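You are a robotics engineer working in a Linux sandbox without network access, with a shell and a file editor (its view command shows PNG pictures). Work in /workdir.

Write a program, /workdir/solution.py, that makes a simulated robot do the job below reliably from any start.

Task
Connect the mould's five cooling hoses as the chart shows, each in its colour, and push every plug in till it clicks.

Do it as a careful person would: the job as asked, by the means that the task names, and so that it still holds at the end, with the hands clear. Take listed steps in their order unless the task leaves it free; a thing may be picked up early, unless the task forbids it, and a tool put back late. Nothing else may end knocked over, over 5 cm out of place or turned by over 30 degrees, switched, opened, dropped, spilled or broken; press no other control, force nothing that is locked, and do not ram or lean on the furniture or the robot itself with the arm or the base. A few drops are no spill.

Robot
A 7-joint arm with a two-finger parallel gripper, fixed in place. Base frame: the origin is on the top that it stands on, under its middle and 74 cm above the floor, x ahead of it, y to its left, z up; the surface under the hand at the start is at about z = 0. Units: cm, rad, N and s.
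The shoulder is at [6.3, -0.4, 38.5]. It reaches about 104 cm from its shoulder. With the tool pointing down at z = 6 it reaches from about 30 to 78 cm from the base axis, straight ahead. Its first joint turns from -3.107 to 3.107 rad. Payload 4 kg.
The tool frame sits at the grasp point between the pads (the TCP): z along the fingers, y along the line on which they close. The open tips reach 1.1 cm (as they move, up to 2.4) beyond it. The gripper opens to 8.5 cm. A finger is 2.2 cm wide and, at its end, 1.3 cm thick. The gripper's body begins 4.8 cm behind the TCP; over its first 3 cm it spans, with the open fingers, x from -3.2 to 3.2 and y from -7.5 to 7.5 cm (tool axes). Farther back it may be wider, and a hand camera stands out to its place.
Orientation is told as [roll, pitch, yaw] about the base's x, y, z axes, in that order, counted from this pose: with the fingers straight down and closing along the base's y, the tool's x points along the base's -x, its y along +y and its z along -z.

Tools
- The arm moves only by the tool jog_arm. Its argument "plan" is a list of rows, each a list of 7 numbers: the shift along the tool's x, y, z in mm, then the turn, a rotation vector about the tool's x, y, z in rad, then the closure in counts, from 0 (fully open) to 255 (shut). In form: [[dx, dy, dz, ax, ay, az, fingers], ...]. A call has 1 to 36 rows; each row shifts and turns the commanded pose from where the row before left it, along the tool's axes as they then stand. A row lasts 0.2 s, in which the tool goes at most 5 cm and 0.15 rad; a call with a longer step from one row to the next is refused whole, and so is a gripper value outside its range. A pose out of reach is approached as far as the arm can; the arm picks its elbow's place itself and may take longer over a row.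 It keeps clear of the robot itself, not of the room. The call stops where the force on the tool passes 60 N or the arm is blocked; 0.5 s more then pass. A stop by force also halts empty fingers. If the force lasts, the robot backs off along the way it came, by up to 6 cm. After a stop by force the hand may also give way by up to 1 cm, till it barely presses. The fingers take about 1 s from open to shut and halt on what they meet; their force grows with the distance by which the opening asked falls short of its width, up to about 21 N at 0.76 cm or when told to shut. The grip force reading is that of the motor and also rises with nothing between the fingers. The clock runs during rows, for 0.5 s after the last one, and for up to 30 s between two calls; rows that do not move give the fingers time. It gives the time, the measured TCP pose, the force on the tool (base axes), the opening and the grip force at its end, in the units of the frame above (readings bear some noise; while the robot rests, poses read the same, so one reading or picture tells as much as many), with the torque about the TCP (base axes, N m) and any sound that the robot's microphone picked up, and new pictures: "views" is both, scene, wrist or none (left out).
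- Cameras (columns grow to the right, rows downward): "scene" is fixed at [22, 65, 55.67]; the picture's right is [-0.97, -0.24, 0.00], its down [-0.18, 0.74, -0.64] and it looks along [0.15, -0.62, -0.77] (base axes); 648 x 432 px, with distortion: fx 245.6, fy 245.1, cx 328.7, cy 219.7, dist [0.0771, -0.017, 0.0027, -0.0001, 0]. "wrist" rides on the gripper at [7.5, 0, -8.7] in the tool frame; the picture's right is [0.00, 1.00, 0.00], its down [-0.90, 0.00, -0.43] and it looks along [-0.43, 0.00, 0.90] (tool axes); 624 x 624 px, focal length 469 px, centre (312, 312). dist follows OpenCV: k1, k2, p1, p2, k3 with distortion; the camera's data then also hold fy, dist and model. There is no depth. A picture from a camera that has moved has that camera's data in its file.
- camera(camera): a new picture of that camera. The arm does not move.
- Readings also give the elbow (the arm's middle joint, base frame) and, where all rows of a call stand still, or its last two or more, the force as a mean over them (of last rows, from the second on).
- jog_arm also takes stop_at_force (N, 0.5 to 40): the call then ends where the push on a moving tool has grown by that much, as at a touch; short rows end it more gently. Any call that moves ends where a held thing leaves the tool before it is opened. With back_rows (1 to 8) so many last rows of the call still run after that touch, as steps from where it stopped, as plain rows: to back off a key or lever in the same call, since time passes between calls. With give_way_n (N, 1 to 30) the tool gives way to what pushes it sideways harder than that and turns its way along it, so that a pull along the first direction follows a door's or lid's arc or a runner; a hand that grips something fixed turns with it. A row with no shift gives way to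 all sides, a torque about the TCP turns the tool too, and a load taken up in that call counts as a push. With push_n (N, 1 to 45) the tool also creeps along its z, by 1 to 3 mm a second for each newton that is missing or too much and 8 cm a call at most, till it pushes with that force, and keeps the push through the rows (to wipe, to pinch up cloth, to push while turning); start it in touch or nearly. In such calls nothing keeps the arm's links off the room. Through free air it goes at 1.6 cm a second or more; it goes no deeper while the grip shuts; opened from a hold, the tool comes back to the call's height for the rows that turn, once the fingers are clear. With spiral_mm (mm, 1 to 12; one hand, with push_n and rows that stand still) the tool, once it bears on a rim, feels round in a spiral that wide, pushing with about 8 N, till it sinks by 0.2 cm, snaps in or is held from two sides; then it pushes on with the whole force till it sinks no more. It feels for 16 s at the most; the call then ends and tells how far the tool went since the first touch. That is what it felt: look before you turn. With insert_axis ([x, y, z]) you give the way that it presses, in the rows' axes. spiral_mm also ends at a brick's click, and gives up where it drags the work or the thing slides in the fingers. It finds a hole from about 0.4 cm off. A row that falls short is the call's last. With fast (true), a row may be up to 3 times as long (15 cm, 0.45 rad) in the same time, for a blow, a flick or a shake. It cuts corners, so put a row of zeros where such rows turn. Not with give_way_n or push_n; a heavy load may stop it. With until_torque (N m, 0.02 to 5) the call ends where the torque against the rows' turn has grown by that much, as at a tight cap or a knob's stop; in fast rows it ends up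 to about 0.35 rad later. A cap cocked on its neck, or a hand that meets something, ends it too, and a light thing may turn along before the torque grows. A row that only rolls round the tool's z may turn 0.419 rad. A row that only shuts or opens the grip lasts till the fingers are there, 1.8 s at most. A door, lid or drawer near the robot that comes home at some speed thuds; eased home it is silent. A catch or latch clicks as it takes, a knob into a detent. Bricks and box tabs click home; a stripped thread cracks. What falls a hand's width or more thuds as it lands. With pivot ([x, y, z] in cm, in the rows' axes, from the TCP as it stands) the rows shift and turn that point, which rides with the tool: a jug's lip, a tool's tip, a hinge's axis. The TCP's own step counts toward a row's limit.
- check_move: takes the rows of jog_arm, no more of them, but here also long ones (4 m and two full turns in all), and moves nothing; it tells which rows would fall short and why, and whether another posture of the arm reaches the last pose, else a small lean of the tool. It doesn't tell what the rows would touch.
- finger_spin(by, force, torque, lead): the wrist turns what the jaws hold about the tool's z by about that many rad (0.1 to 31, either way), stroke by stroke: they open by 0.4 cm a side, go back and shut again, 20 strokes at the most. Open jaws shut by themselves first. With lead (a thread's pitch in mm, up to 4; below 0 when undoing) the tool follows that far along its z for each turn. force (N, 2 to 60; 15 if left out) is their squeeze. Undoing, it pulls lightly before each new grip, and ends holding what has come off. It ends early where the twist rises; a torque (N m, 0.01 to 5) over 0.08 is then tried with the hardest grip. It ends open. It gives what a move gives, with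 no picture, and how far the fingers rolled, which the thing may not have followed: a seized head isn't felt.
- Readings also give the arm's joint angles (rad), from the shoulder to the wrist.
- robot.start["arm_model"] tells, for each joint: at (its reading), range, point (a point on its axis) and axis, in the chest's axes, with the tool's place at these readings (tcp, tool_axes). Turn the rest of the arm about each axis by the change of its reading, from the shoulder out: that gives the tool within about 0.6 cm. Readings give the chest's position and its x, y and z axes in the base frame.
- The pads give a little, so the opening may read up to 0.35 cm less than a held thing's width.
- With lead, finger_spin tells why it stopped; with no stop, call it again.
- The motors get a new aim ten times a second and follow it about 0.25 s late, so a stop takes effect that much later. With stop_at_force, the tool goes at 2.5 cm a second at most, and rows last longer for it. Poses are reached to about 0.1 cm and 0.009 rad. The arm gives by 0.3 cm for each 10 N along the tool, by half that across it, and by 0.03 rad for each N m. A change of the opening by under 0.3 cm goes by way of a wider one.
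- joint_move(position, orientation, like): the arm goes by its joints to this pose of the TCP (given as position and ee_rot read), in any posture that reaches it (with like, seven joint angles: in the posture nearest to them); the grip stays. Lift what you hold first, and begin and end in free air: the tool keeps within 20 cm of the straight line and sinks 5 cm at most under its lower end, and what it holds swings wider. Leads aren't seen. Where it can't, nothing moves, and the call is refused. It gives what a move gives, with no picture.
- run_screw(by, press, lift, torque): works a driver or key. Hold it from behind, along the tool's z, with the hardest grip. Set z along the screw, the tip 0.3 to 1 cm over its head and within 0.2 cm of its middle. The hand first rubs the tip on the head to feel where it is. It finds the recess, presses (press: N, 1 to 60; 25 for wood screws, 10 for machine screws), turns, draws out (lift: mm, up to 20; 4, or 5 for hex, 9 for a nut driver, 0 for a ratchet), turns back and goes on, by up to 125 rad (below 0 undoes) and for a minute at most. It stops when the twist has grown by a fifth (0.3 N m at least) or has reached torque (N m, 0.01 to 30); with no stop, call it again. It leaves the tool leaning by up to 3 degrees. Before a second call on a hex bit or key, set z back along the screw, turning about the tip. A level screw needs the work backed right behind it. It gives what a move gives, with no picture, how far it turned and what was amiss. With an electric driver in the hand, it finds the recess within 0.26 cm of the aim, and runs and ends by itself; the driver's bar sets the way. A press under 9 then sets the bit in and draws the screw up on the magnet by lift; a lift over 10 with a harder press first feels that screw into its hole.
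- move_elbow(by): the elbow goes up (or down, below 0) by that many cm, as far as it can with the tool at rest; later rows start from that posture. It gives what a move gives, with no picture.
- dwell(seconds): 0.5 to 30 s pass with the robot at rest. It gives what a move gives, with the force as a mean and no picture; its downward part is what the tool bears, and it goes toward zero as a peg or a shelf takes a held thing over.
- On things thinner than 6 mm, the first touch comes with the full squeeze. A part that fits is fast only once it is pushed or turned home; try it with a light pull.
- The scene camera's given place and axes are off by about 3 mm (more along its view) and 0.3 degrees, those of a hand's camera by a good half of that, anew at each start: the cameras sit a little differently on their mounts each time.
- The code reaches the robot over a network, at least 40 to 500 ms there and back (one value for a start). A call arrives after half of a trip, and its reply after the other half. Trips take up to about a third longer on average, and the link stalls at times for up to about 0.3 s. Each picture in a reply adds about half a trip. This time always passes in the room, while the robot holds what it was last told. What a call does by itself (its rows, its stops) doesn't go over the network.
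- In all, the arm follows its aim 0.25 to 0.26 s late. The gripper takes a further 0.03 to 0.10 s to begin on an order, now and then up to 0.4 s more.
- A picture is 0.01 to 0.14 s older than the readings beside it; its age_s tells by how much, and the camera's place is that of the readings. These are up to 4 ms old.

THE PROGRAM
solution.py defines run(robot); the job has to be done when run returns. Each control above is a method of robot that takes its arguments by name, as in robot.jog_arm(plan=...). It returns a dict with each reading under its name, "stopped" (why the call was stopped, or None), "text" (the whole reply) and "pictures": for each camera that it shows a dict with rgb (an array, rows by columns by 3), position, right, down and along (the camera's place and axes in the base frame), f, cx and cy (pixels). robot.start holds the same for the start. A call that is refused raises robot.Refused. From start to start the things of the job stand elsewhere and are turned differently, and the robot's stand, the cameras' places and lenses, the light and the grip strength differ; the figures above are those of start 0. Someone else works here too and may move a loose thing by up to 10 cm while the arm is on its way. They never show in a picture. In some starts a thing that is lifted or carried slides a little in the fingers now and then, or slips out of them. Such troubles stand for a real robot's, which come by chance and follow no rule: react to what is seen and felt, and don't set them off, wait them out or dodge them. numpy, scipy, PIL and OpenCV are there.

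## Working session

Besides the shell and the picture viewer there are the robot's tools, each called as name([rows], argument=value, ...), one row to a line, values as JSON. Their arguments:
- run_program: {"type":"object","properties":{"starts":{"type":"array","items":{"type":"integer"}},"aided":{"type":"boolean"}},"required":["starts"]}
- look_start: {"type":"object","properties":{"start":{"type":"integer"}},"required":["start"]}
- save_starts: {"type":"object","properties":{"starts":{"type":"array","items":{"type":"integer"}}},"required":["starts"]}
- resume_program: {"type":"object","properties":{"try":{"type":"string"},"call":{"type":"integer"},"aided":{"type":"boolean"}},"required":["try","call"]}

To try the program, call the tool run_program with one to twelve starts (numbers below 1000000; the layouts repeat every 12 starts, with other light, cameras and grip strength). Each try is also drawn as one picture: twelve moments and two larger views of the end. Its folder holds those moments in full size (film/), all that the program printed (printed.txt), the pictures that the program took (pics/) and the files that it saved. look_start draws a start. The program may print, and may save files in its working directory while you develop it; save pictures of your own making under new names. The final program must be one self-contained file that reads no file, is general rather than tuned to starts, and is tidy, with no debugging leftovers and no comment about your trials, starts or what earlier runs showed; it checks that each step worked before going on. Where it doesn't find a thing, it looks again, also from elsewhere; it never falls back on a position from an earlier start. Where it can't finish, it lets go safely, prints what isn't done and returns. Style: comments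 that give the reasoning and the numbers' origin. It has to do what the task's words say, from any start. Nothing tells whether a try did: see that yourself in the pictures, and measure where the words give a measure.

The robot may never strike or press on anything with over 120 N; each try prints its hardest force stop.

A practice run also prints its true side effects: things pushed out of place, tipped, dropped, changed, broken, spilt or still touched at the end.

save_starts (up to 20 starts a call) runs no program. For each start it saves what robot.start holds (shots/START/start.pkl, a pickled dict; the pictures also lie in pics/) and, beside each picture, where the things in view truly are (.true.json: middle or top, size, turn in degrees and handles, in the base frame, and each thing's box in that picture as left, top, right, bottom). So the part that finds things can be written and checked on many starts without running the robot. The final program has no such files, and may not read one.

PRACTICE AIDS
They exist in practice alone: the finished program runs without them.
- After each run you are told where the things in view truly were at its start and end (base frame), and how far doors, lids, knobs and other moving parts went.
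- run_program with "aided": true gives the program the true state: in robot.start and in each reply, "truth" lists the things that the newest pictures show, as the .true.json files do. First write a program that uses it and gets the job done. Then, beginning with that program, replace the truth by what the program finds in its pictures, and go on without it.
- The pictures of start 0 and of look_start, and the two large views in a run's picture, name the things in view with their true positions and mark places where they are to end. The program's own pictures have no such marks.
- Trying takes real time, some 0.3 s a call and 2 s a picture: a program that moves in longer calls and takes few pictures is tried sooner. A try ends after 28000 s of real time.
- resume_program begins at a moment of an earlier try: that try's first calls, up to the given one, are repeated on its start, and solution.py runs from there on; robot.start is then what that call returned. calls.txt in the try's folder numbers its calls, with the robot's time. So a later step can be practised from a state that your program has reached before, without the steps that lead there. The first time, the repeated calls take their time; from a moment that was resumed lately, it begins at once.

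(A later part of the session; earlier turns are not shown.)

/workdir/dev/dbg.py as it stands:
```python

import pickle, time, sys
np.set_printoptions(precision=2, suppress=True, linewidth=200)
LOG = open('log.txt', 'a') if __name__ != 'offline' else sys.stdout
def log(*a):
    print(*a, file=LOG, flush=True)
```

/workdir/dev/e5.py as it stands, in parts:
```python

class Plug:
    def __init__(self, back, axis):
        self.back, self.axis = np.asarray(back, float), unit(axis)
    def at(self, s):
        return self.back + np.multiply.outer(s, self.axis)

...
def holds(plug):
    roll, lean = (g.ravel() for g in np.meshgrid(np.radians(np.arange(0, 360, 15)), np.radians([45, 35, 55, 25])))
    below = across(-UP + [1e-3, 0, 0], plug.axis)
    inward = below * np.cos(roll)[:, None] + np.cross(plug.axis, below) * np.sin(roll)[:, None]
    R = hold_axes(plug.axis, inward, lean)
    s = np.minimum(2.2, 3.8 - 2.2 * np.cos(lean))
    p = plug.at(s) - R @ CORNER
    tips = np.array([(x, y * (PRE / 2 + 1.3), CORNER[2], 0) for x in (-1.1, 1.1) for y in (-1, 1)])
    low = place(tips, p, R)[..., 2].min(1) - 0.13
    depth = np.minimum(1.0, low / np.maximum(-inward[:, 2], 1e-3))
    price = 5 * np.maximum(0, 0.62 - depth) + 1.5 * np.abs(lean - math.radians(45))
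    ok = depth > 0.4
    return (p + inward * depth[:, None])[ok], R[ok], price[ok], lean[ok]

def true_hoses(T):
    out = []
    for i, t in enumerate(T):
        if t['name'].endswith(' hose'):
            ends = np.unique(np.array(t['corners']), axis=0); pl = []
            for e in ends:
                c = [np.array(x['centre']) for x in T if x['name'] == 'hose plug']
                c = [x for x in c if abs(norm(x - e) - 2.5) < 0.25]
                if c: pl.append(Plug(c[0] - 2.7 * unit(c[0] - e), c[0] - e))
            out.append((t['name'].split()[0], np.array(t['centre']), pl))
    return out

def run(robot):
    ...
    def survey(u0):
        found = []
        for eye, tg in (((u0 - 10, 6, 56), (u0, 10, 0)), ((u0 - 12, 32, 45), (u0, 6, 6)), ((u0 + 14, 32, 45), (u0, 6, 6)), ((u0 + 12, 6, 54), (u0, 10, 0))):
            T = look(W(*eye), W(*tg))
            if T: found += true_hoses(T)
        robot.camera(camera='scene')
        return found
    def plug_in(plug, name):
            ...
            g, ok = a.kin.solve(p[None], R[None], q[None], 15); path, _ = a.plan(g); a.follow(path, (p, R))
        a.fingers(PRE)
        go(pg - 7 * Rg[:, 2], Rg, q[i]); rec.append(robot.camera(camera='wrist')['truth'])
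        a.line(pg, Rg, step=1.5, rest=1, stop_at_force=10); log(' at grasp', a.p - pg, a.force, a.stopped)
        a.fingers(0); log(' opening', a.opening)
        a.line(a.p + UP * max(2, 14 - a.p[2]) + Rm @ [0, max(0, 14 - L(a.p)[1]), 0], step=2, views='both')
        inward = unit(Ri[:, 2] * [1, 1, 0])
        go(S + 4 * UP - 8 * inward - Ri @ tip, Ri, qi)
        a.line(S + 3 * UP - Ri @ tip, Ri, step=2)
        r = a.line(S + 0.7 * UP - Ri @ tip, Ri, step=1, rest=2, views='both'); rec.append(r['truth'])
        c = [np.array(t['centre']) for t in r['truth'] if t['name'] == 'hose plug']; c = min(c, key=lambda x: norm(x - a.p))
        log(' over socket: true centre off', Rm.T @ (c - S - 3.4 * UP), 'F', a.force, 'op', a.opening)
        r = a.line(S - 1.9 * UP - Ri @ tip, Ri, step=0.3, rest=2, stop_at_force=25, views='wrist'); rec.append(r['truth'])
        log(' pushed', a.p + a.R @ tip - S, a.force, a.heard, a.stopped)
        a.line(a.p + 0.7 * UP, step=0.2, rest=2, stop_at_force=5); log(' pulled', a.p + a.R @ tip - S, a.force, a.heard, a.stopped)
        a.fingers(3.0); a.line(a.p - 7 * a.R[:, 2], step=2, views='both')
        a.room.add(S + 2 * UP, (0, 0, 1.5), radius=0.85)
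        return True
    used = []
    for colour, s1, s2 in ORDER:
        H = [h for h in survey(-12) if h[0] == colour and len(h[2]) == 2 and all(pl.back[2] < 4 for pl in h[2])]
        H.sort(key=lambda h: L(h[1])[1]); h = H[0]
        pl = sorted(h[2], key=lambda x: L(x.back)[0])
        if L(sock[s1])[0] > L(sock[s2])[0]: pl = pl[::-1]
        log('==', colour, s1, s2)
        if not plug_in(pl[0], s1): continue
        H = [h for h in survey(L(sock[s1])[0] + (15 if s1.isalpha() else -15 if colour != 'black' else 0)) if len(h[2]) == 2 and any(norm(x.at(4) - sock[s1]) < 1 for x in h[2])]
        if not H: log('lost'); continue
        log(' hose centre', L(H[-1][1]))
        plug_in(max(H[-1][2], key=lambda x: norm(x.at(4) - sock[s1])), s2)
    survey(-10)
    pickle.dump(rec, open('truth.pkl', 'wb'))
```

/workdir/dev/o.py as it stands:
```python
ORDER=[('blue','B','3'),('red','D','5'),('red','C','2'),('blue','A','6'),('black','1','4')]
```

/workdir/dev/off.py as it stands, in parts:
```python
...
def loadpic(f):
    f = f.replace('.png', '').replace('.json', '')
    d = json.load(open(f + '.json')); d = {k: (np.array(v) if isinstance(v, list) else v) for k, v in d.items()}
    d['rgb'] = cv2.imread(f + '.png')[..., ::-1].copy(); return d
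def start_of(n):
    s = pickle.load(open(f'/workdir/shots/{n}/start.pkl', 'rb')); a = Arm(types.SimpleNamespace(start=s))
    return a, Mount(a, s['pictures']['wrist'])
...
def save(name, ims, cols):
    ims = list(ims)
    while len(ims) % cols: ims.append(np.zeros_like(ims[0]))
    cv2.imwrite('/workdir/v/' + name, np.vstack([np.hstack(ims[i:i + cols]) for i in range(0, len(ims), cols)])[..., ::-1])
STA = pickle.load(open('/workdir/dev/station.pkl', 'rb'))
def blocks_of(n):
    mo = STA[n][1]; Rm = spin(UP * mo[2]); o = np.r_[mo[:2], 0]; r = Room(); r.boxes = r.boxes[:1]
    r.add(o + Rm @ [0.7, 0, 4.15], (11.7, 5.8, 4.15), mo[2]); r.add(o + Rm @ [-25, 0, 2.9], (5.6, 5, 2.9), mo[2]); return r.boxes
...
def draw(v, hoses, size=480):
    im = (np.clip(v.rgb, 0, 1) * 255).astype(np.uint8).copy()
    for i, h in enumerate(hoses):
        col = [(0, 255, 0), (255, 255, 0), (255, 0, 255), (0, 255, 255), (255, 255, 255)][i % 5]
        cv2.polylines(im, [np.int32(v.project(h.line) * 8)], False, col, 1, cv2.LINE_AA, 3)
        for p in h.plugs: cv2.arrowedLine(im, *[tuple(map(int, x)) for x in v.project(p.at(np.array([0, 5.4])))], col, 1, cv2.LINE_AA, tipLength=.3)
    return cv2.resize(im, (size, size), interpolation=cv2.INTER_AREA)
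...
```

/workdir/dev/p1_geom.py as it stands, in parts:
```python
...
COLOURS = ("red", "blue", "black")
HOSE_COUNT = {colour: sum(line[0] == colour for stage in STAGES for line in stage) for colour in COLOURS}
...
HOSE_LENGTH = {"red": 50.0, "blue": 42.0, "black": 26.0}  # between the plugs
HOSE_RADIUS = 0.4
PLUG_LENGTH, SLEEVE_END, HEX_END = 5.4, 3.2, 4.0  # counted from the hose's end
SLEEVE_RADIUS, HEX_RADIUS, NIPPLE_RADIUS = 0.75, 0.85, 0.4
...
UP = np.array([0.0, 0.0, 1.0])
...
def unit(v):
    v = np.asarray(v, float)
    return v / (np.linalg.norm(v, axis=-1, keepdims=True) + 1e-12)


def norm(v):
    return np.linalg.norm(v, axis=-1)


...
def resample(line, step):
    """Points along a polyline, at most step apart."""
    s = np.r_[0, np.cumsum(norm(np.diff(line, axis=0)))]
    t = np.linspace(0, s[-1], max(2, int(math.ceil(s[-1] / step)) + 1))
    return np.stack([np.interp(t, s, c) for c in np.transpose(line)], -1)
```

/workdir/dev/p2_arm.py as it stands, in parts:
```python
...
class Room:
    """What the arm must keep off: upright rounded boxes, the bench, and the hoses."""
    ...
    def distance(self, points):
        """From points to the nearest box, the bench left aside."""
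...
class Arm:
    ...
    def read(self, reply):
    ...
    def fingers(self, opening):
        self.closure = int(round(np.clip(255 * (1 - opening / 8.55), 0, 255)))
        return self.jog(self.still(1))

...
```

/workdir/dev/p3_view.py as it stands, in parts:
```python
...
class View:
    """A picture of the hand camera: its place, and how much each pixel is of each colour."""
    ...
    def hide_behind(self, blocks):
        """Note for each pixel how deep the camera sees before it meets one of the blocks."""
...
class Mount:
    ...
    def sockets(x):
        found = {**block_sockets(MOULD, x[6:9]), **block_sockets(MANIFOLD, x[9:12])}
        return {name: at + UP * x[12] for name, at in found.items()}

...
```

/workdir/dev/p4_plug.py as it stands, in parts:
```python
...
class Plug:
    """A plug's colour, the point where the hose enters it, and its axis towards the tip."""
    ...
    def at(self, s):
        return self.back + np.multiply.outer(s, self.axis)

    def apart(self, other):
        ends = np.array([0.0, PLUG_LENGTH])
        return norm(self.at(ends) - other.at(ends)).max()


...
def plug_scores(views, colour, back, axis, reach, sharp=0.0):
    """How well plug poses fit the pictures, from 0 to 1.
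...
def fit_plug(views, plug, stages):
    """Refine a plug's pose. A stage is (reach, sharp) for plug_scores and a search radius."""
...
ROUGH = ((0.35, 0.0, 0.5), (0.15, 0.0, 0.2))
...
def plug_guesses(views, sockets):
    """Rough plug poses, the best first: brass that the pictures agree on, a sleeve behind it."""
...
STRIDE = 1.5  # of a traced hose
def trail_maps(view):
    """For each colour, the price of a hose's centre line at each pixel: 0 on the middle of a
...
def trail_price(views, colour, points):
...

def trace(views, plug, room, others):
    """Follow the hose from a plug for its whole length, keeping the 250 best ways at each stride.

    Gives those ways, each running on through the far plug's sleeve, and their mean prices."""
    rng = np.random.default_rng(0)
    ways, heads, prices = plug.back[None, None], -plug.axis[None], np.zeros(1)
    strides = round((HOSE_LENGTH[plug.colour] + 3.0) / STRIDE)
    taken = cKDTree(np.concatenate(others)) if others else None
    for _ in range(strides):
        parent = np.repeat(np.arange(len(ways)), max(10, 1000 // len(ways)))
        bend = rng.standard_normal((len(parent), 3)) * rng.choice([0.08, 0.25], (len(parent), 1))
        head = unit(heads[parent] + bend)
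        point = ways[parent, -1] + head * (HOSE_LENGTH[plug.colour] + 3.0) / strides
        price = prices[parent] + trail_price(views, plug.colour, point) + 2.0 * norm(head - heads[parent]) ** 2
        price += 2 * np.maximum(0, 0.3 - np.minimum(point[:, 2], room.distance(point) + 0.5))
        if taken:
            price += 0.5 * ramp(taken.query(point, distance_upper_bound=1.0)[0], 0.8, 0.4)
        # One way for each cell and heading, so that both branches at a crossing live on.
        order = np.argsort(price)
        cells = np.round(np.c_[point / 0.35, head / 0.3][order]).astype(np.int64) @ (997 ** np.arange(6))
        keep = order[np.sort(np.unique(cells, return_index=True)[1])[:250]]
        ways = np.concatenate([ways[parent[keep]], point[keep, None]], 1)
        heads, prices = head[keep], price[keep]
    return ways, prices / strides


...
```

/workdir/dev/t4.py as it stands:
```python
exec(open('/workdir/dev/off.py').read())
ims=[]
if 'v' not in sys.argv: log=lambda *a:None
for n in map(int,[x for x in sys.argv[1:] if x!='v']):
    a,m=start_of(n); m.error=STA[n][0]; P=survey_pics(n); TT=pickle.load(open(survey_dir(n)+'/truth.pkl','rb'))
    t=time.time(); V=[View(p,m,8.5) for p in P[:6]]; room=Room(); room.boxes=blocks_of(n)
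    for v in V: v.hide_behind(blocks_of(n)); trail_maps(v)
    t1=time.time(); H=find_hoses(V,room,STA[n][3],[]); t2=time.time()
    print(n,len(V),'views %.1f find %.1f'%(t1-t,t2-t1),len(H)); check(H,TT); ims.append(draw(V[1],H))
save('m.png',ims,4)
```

View /workdir/v/m.png

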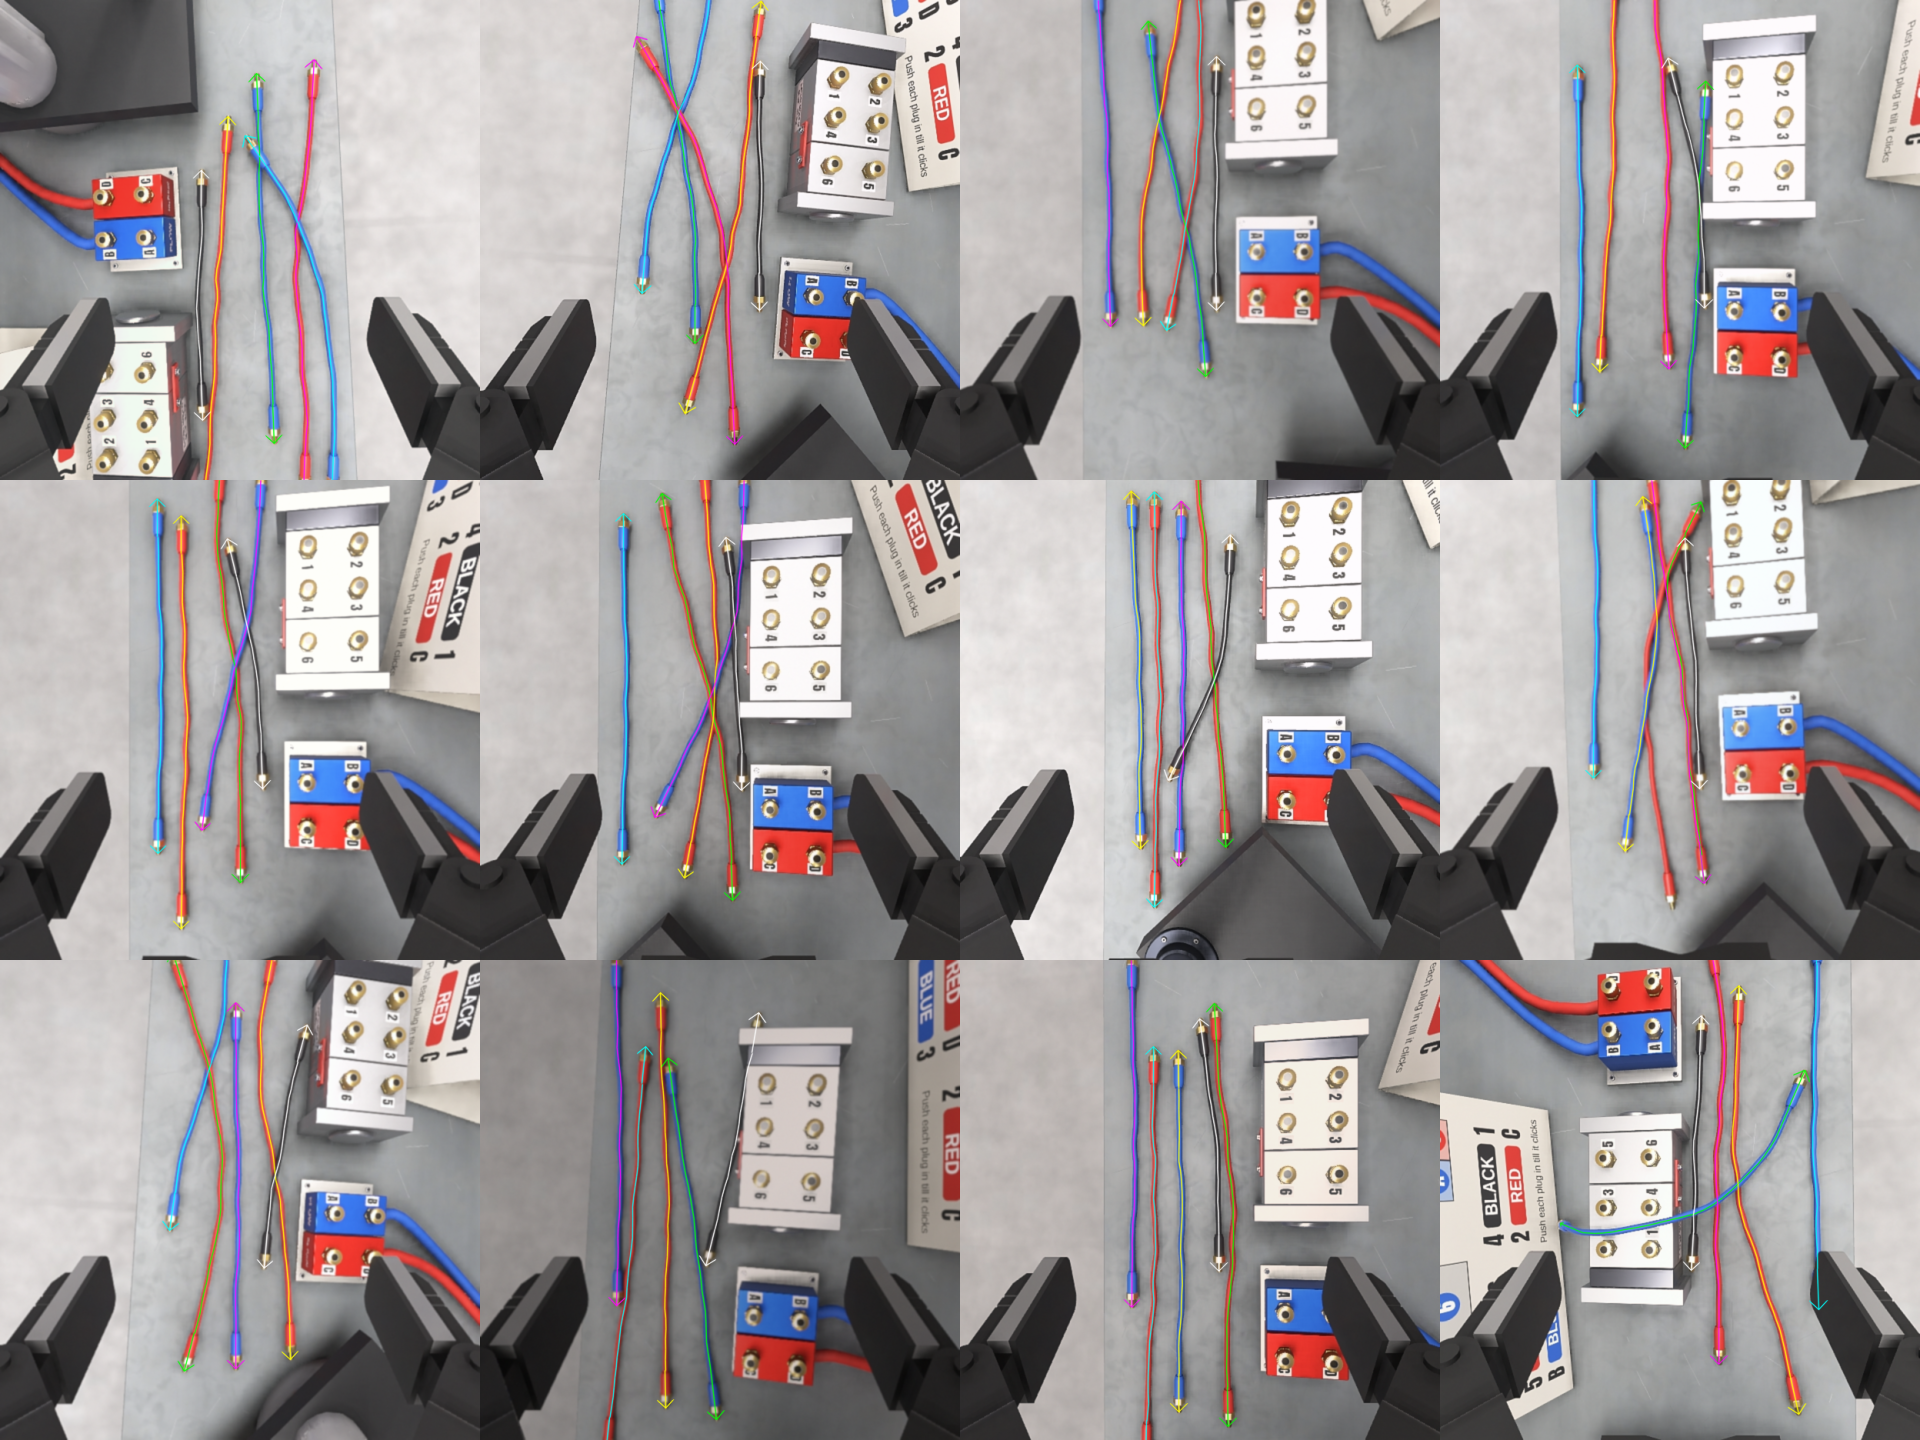

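```bash
cd /workdir/dev; python3 - <<'EOF'
s=open('p4_plug.py').read()
i=s.index('def trace(')
s=s[:i]+'''def rank_in_cell(keys):
    """For each row, how many earlier rows round to the same whole numbers."""
    cells = np.round(keys).astype(np.int64) @ (997 ** np.arange(keys.shape[1]))
    order = np.argsort(cells, kind="stable")
    rank = np.empty(len(cells), int)
    rank[order] = np.arange(len(cells)) - np.searchsorted(cells[order], cells[order])
    return rank


def trace(views, plug, room):
    """Follow the hose from a plug for its whole length, keeping the best ways at each stride.

    Gives those ways, each running two strides on into the far plug, and their mean prices."""
    rng = np.random.default_rng(0)
    ways, heads, prices = plug.back[None, None], -plug.axis[None], np.zeros(1)
    strides = round(HOSE_LENGTH[plug.colour] / STRIDE)
    for _ in range(strides + 2):
        parent = np.repeat(np.arange(len(ways)), max(12, 1000 // len(ways)))
        bend = rng.standard_normal((len(parent), 3)) * rng.choice([0.08, 0.25], (len(parent), 1))
        head = unit(heads[parent] + bend)
        point = ways[parent, -1] + head * HOSE_LENGTH[plug.colour] / strides
        price = prices[parent] + trail_price(views, plug.colour, point) + 2.0 * norm(head - heads[parent]) ** 2
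        price += 2 * np.maximum(0, 0.3 - np.minimum(point[:, 2], room.distance(point) + 0.5))
        # No place may hold many ways, so that both branches at a crossing live on.
        keep = np.argsort(price)
        keep = keep[rank_in_cell(np.c_[point / 0.3, head / 0.25][keep]) == 0]
        keep = keep[rank_in_cell(point[keep] / 1.5) < 20][:300]
        ways = np.concatenate([ways[parent[keep]], point[keep, None]], 1)
        heads, prices = head[keep], price[keep]
    return ways, prices / (strides + 2)


class Hose:
    """A hose as the pictures show it: its centre line, a Plug at either end, and a price that
    tells how poorly they show it. sockets names the socket at each end; None is a loose plug."""

    def __init__(self, line, plugs, sockets, price):
        self.colour, self.line, self.plugs, self.sockets, self.price = plugs[0].colour, line, plugs, sockets, price

    def body(self):
        """Balls (x, y, z, radius) that fill the hose and its plugs."""
        s = np.array([0.6, 1.3, 2.0, 2.7, 3.5, 4.3, 5.0])
        line = resample(self.line, 0.5)
        return np.concatenate([np.c_[line, np.full(len(line), HOSE_RADIUS)]] + [
            np.c_[plug.at(s), np.where(s < HEX_END, 0.8, NIPPLE_RADIUS)] for plug in self.plugs])


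def seated(colour, socket):
    """The plug that is home in a socket: its hex rests on the mouth."""
    return Plug(colour, socket + HEX_END * UP, -UP, 0.85)


def loose_plugs(views, sockets):
    tried, plugs = [], []
    for guess in plug_guesses(views, sockets):
        if len(tried) < 22 and not (any(p.colour == guess.colour and p.apart(guess) < 1.5 for p in tried) or any(
                p.score > 0.7 and norm(p.at(3.8) - guess.at(3.8)) < 1.2 for p in tried)):
            tried.append(fit_plug(views, guess, ROUGH))
    for plug in sorted(tried, key=lambda p: -p.score):
        if plug.score > 0.4 and all(norm(plug.at(3.8) - other.at(3.8)) > 1.1 for other in plugs):
            plugs.append(plug)
    return plugs


def far_plug(views, colour, ways, prices):
    """The plug that best ends one of the traced ways; its score is 0 where none is seen."""
    # The strides don't measure the length exactly, so it may sit a little either way.
    way, shift = np.repeat(np.arange(len(ways)), 5), np.tile([-1.6, -0.8, 0, 0.8, 1.6], len(ways))
    axis = unit(ways[way, -1] - ways[way, -3])
    back = ways[way, -3] + shift[:, None] * axis
    best = (plug_scores(views, colour, back, axis, 0.45) - 4 * prices[way]).argmax()
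    far = fit_plug(views, Plug(colour, back[best], axis[best]), ROUGH)
    return far if far.score > 0.3 else Plug(colour, ways[way[best], -3], axis[best])


def hose_options(views, room, plug, names, ends):
    """The hose from a plug to each of the ends that it may have."""
    ways, prices = trace(views, plug, room)
    if names[1] is None:
        far = far_plug(views, plug.colour, ways, prices)
        ends = ends + [far] * all(far.apart(end) > 2 for end in ends)
    for end in ends:
        miss = np.maximum(0, norm(ways[:, -3] - end.back) - 1.2) + norm(unit(ways[:, -1] - ways[:, -3]) - end.axis)
        best = (prices + 0.05 * miss).argmin()
        if miss[best] < 4 or names[1]:
            yield Hose(np.r_[ways[best, :-3], [end.back]], [plug, end], list(names),
                       prices[best] + 0.05 * miss[best] + 0.2 * (1.7 - plug.score - end.score))


def find_hoses(views, room, sockets, joined):
    """All hoses that the pictures show. joined lists (colour, socket, other socket or None)."""
    def gain(choice):
        total = sum(0.6 + bool(hose.sockets[0]) - hose.price for hose in choice)
        for one, other in itertools.combinations(choice, 2):
            if any(norm(a.at(2.7) - b.at(2.7)) < 1.1 for a in one.plugs for b in other.plugs):
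                return -1.0
            total -= 0.4 * np.mean(cKDTree(resample(one.line, 0.3)).query(other.line)[0] < 0.5)
        return total

    plugs, hoses = loose_plugs(views, np.array(list(sockets.values()))), []
    for colour in COLOURS:
        mine, count = [entry[1:] for entry in joined if entry[0] == colour], HOSE_COUNT[colour]
        loose, options = [plug for plug in plugs if plug.colour == colour][:2 * count + 1], []
        for first, second in mine:
            ends = [seated(colour, sockets[second])] if second else loose
            options += hose_options(views, room, seated(colour, sockets[first]), (first, second), ends)
        for plug in loose if len(mine) < count else ():
            options += hose_options(views, room, plug, (None, None), [end for end in loose if end is not plug])
        hoses += max((choice for size in range(count + 1) for choice in itertools.combinations(options, size)), key=gain)
    return hoses
'''
open('p4_plug.py','w').write(s)
EOF
python3 t4.py 0 1 2 3 4 5 6 7 8 9 10 11 | cut -c1-220 | sed -E 's/, [0-9.]+\)/)/g'
cat > t5.py <<'EOF'
exec(open('/workdir/dev/off.py').read())
n=10; a,m=start_of(n); m.error=STA[n][0]; ims=[]
for ks,joined in (((104,108,111,114),[('red','D',None)]),((157,160,164,166),[('red','D',None),('red','C',None)]),((220,223,226,230),[('red','D',None),('red','C',None),('blue','A',None)])):
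    V=[View(loadpic(f'/workdir/runs/010_start10/pics/{k}_wrist'),m,3.0) for k in ks]; room=Room(); room.boxes=blocks_of(n)
    for v in V: v.hide_behind(blocks_of(n)); trail_maps(v)
    t=time.time(); H=find_hoses(V,room,STA[n][3],joined); print(time.time()-t,[(h.colour,h.sockets,round(h.price,2),[round(float(p.score),2) for p in h.plugs],round(h.line[:,2].max(),1)) for h in H])
    ims+=[draw(v,H) for v in V]
save('m.png',ims,4)
EOF
python3 t5.py | sed 's/np.float64//g'
```

```text
0 6 views 2.0 find 7.4 5
   [('red', 0.1, [0.92, 0.85]), ('red', 0.13, [0.87, 0.85]), ('blue', 0.13, [0.88, 0.84]), ('blue', 0.14, [0.79, 0.88]), ('black', 0.21, [0.71, 0.75])]
1 6 views 1.8 find 9.0 5
  OFF blue [32.3 78.   0.8] blue 0.87 [-0.   -0.13  0.14] 8 deg
   [('red', 0.08, [0.92, 0.91]), ('red', 0.1, [0.9, 0.92]), ('blue', 0.14, [0.88, 0.88]), ('blue', 0.15, [0.86, 0.87]), ('black', 0.17, [0.74, 0.77])]
2 6 views 1.6 find 8.1 5
   [('red', 0.15, [0.86, 0.83]), ('red', 0.12, [0.85, 0.85]), ('blue', 0.15, [0.81, 0.85]), ('blue', 0.17, [0.81, 0.87]), ('black', 0.21, [0.73, 0.67])]
3 6 views 1.7 find 7.7 5
  OFF red [59.1 67.5  0.8] red 0.88 [-0.06 -0.14  0.16] 8 deg
   [('red', 0.1, [0.88, 0.89]), ('red', 0.11, [0.87, 0.91]), ('blue', 0.21, [0.88, 0.88]), ('blue', 0.13, [0.84, 0.84]), ('black', 0.24, [0.71, 0.68])]
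4 6 views 1.8 find 6.3 5
   [('red', 0.14, [0.87, 0.87]), ('red', 0.12, [0.83, 0.86]), ('blue', 0.13, [0.89, 0.81]), ('blue', 0.14, [0.86, 0.83]), ('black', 0.26, [0.72, 0.8])]
5 6 views 1.4 find 6.8 5
  OFF black [30.8 27.6  0.8] black 0.64 [0.02 0.15 0.23] 7 deg
   [('red', 0.09, [0.91, 0.92]), ('red', 0.13, [0.89, 0.92]), ('blue', 0.19, [0.9, 0.89]), ('blue', 0.11, [0.88, 0.89]), ('black', 0.24, [0.64, 0.79])]
6 6 views 1.4 find 6.2 5
  OFF black [ 8.4 34.7  1.4] black 0.71 [ 0.19 -0.01 -0.03] 9 deg
   [('red', 0.1, [0.9, 0.87]), ('red', 0.11, [0.9, 0.9]), ('blue', 0.12, [0.9, 0.84]), ('blue', 0.15, [0.89, 0.89]), ('black', 0.2, [0.79, 0.71])]
7 6 views 1.7 find 6.1 5
  OFF black [15.7 36.3  0.8] black 0.61 [0.15 0.13 0.16] 7 deg
   [('red', 0.19, [0.9, 0.81]), ('red', 0.14, [0.83, 0.82]), ('blue', 0.21, [0.82, 0.75]), ('blue', 0.17, [0.73, 0.86]), ('black', 0.28, [0.61, 0.5])]
8 6 views 1.3 find 5.3 5
  OFF black [ 46.1 -35.2   0.8] black 0.71 [-0.23  0.17  0.12] 6 deg
   [('red', 0.1, [0.91, 0.84]), ('red', 0.11, [0.9, 0.89]), ('blue', 0.16, [0.89, 0.84]), ('blue', 0.11, [0.89, 0.86]), ('black', 0.2, [0.71, 0.75])]
9 6 views 1.3 find 6.3 5
  OFF blue [ 43.8 -16.6   0.8] blue 0.83 [ 0.03 -0.11  0.25] 9 deg
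  OFF red [28.4 -1.   0.8] red 0.81 [ 0.04 -0.4   0.81] 3 deg
  OFF black [ 39.1 -31.1   0.8] black 0.76 [ 0.1  -0.12  0.19] 8 deg
   [('red', 0.09, [0.91, 0.88]), ('red', 0.14, [0.81, 0.84]), ('blue', 0.13, [0.86, 0.83]), ('blue', 0.13, [0.85, 0.87]), ('black', 0.25, [0.69, 0.76])]
10 6 views 1.7 find 6.4 5
   [('red', 0.09, [0.92, 0.91]), ('red', 0.14, [0.7, 0.92]), ('blue', 0.12, [0.9, 0.87]), ('blue', 0.13, [0.83, 0.87]), ('black', 0.17, [0.73, 0.8])]
11 6 views 1.6 find 7.8 5
  OFF blue [ 33.  -10.    0.8] blue 0.57 [0.18 0.06 0.4 ] 12 deg
  OFF black [37.9  7.1  0.8] black 0.71 [ 0.15 -0.07  0.19] 8 deg
   [('red', 0.12, [0.88, 0.89]), ('red', 0.14, [0.84, 0.85]), ('blue', 0.2, [0.88, 0.56]), ('blue', 0.18, [0.57, 0.85]), ('black', 0.23, [0.71, 0.74])]
3.7854700088500977 [('red', ['D', None], (0.54), [0.85, 0.0], (45.8)), ('red', [None, None], (0.14), [0.9, 0.87], (1.2)), ('blue', [None, None], (0.2), [0.86, 0.59], (10.6)), ('blue', [None, None], (0.13), [0.86, 0.87], (1.1)), ('black', [None, None], (0.18), [0.86, 0.82], (0.8))]
2.503110647201538 [('red', ['D', None], (0.54), [0.85, 0.0], (45.5)), ('red', ['C', None], (0.56), [0.85, 0.0], (59.2)), ('blue', [None, None], (0.26), [0.87, 0.42], (10.6)), ('blue', [None, None], (0.14), [0.84, 0.87], (1.1)), ('black', [None, None], (0.21), [0.81, 0.86], (0.7))]
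2.2198338508605957 [('red', ['D', None], (0.62), [0.85, 0.0], (58.0)), ('red', ['C', None], (0.62), [0.85, 0.0], (58.7)), ('blue', ['A', None], (0.56), [0.85, 0.0], (51.3)), ('blue', [None, None], (0.34), [0.79, 0.31], (17.9)), ('black', [None, None], (0.24), [0.79, 0.79], (0.7))]
```

View /workdir/v/m.png

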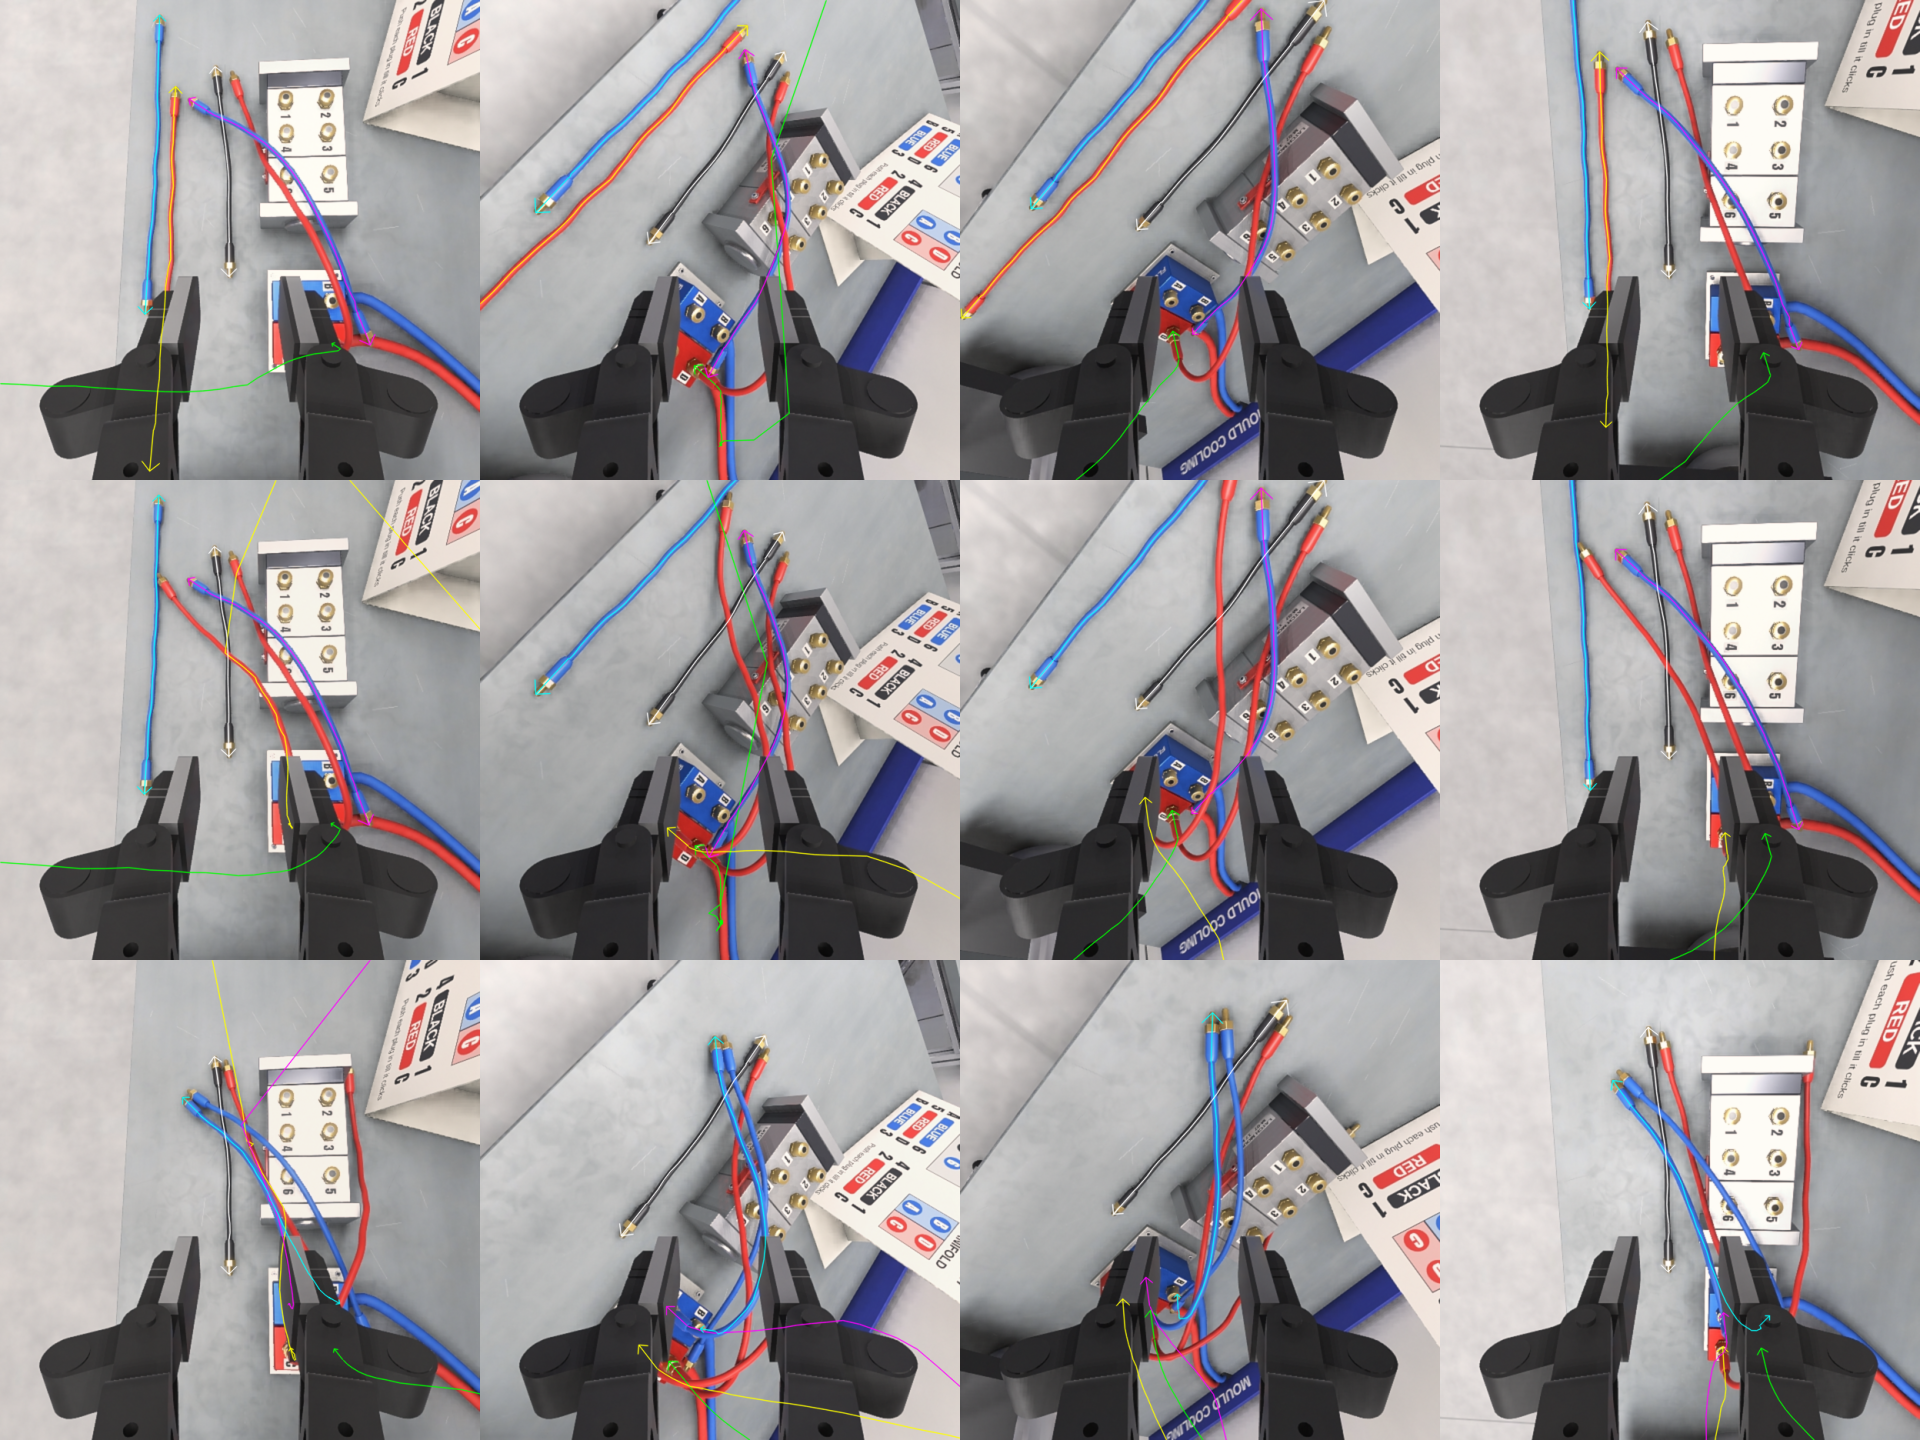

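```bash
cd /workdir/dev; python3 - <<'EOF'
s=open('e5.py').read()
s=s.replace("class Plug:","class TPlug:").replace("pl.append(Plug(","pl.append(TPlug(")
s=s.replace("        found = []\n","        found = []; a.fingers(8.5)\n")
s=s.replace("(((u0 - 10, 6, 56), (u0, 10, 0)), ((u0 - 12, 32, 45), (u0, 6, 6)), ((u0 + 14, 32, 45), (u0, 6, 6)), ((u0 + 12, 6, 54), (u0, 10, 0)))","(((-28, 2, 55), (-22, 12, 4)), ((-26, 34, 44), (-20, 8, 6)), ((6, 34, 44), (0, 8, 6)), ((6, 2, 55), (2, 12, 4)))")
s=s.replace("        if not plug_in(pl[0], s1): continue","        if n == 4: pl = pl[::-1]\n        if not plug_in(pl[0], s1): continue")
s=s.replace("        if L(sock[s1])[0] > L(sock[s2])[0]: pl = pl[::-1]\n","")
s=s.replace("np.radians([45, 35, 55, 25])","np.radians([45, 35, 55, 25, 12, 0])")
s=s.replace("        a.line(S + 3 * UP - Ri @ tip, Ri, step=2)\n","        robot.camera(camera='scene'); a.line(S + 3 * UP - Ri @ tip, Ri, step=2)\n")
s=s.replace("        r = a.line(S - 1.9 * UP","        S = S - (c - S) * [1, 1, 0]\n        r = a.line(S + 0.6 * UP - Ri @ tip, Ri, rest=2)\n        r = a.line(S - 1.9 * UP")
open('e5.py','w').write(s)
EOF
echo "ORDER=[('black','1','4')]" > o.py
cat p1_geom.py dbg.py p2_arm.py p3_view.py st.py o.py e5.py > ../solution.py
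```

```text
(no output)
```

run_program(starts=[6,4], aided=true)

```text
start 6: the program ran to its end; ended at 105 s after 61 calls; force stops 0; side effects: none; picture: runs/011_start6/film.png
truly, at the start (base frame, cm): blue hose middle [13.8, 48.6, 0.5]; hose plug middle [29.7, 65.9, 0.8], turned -137.0 degrees; hose plug middle [-2.4, 31.5, 0.8], turned -121.0 degrees; red hose middle [12.8, 43.4, 0.5]; hose plug middle [31.9, 63.2, 0.8], turned -150.0 degrees; hose plug middle [-6.7, 24.0, 0.8], turned -132.0 degrees; blue hose middle [17.0, 42.4, 0.5]; hose plug middle [33.5, 59.2, 0.8], turned 62.0 degrees; hose plug middle [0.2, 25.9, 0.8], turned -117.0 degrees; black hose middle [22.4, 41.2, 1.0]; hose plug middle [34.7, 50.4, 0.8], turned 37.0 degrees; hose plug middle [8.4, 34.7, 1.4], turned 137.0 degrees; red hose middle [24.8, 44.4, 0.5]; hose plug middle [42.5, 65.5, 0.8], turned -163.0 degrees; hose plug middle [7.0, 23.4, 0.8], turned -116.0 degrees
truly, at the end (base frame, cm): blue hose middle [13.8, 48.6, 0.5]; hose plug middle [29.7, 65.9, 0.8], turned -137.0 degrees; hose plug middle [-2.4, 31.5, 0.8], turned -121.0 degrees; red hose middle [12.8, 43.4, 0.5]; hose plug middle [31.9, 63.2, 0.8], turned -150.0 degrees; hose plug middle [-6.7, 24.0, 0.8], turned -132.0 degrees; blue hose middle [17.0, 42.4, 0.5]; hose plug middle [33.5, 59.2, 0.8], turned -161.0 degrees; hose plug middle [0.2, 25.9, 0.8], turned 30.0 degrees; black hose middle [49.1, 44.3, 14.3]; hose plug middle [56.3, 43.5, 2.7], turned -147.0 degrees; hose plug middle [40.1, 45.5, 12.0], turned 141.0 degrees; red hose middle [24.8, 44.4, 0.5]; hose plug middle [42.5, 65.5, 0.8], turned 171.0 degrees; hose plug middle [7.0, 23.4, 0.8], turned -21.0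 degrees

start 4: the program ran to its end; ended at 94 s after 58 calls; force stops 0; side effects: none; picture: runs/011_start4/film.png
truly, at the start (base frame, cm): blue hose middle [19.0, 61.3, 0.5]; hose plug middle [35.5, 78.1, 0.8], turned -139.0 degrees; hose plug middle [2.3, 44.8, 0.8], turned -124.0 degrees; red hose middle [16.8, 53.9, 0.5]; hose plug middle [36.1, 73.5, 0.8], turned -146.0 degrees; hose plug middle [-2.8, 34.6, 0.8], turned -133.0 degrees; blue hose middle [29.4, 55.4, 0.8]; hose plug middle [48.2, 69.3, 0.8], turned 42.0 degrees; hose plug middle [9.8, 42.5, 0.8], turned 39.0 degrees; black hose middle [30.0, 52.9, 0.5]; hose plug middle [38.7, 65.7, 0.8], turned 61.0 degrees; hose plug middle [20.1, 40.9, 0.8], turned 46.0 degrees; red hose middle [26.9, 54.0, 0.5]; hose plug middle [45.1, 74.6, 0.8], turned 55.0 degrees; hose plug middle [8.5, 33.7, 0.8], turned 34.0 degrees; hose chart middle [62.1, 40.9, 13.3], turned -149.0 degrees
truly, at the end (base frame, cm): blue hose middle [19.0, 61.3, 0.5]; hose plug middle [35.5, 78.1, 0.8], turned -139.0 degrees; hose plug middle [2.3, 44.8, 0.8], turned -124.0 degrees; red hose middle [16.8, 53.9, 0.5]; hose plug middle [36.1, 73.5, 0.8], turned -146.0 degrees; hose plug middle [-2.8, 34.6, 0.8], turned -133.0 degrees; blue hose middle [31.7, 52.0, 0.7]; hose plug middle [47.7, 68.6, 0.8], turned -163.0 degrees; hose plug middle [11.3, 41.8, 0.9], turned -167.0 degrees; black hose middle [37.2, 51.8, 15.2]; hose plug middle [43.6, 56.1, 12.1], turned -16.0 degrees; hose plug middle [32.0, 49.5, 3.5], turned 83.0 degrees; red hose middle [27.2, 54.1, 0.5]; hose plug middle [45.3, 74.8, 0.8], turned 49.0 degrees; hose plug middle [8.6, 33.8, 0.8], turned 54.0 degrees; hose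 chart middle [62.1, 40.9, 13.3], turned -149.0 degrees
```

```bash
cd /workdir; cat runs/011_start6/log.txt runs/011_start4/log.txt | cut -c1-170; python3 - <<'EOF'
import cv2,glob,numpy as np
rows=[]
for d in ('011_start6','011_start4'):
    ims=[cv2.resize(cv2.imread(f),(480,320)) for f in sorted(glob.glob(f'/workdir/runs/{d}/film/*'))[3:11]]
    rows+=[np.hstack(ims[:4]),np.hstack(ims[4:])]
cv2.imwrite('/workdir/v/m.png',np.vstack(rows))
EOF
ls runs/011_start6/film
```

```text
== black 1 4
holds 25 97 87 plug [-22.08  16.56   1.61] [-0.91  0.41 -0.08]
grasp cost 1.26 lean 45.0 az 0.0 [ 1.17  1.18  0.    1.53 -0.39  1.13  2.51] [1.29 1.18 0.   1.02 0.67 1.44 0.8 ]
 at grasp [-0.09 -0.01 -0.01] [-0.3 -0.2  0.2] None
 opening 1.51
 over socket: true centre off [0.01 0.07 0.08] F [ 0.33 -0.1  -0.66] op 1.51
 pushed [-0.02  0.05 -1.05] [-3.71 -2.55 13.3 ]  None
 pulled [-0.03  0.05 -1.05] [-0.59  1.56  2.4 ]  None
 hose centre [11.01 -4.35 14.3 ]
holds 144 397 0 plug [15.31 -9.49  5.34] [ 0.08 -0.19 -0.98]
stuck no clear way for the arm
stuck no clear posture for the arm
== black 1 4
holds 8 26 5 plug [ 6.14 12.44  0.8 ] [0.97 0.23 0.  ]
grasp cost 2.99 lean 12.000000000000002 az 29.999999999999996 [ 1.12  1.28  0.    0.87  0.03  0.77 -0.12] [1.47 1.5  0.   0.83 1.31 1.54 0.8 ]
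 at grasp [-0.    0.19  0.55] [-1.1 -1.7  6.3] None
 opening 1.41
 over socket: true centre off [ 0.23 -0.56  0.37] F [-0.02 -0.15 -0.43] op 1.41
 pushed [-0.04 -0.08 -1.08] [-3.35 -5.57 10.82]  None
 pulled [-0.04 -0.07 -1.08] [-3.39 -4.91  4.73]  None
stuck no clear posture for the arm
 hose centre [-2.12  4.29 15.2 ]
holds 144 451 0 plug [-7.12  6.04  6.17] [-0.11  0.11 -0.99]
joint_move refused 0 11 [ 1.43  0.26 -0.05  1.56  0.12  1.31  0.34]
stuck no clear posture for the arm
00_0s.png
01_12s.png
02_22s.png
03_34s.png
04_41s.png
05_49s.png
06_58s.png
07_68s.png
08_81s.png
09_87s.png
10_101s.png
11_105s.png
```

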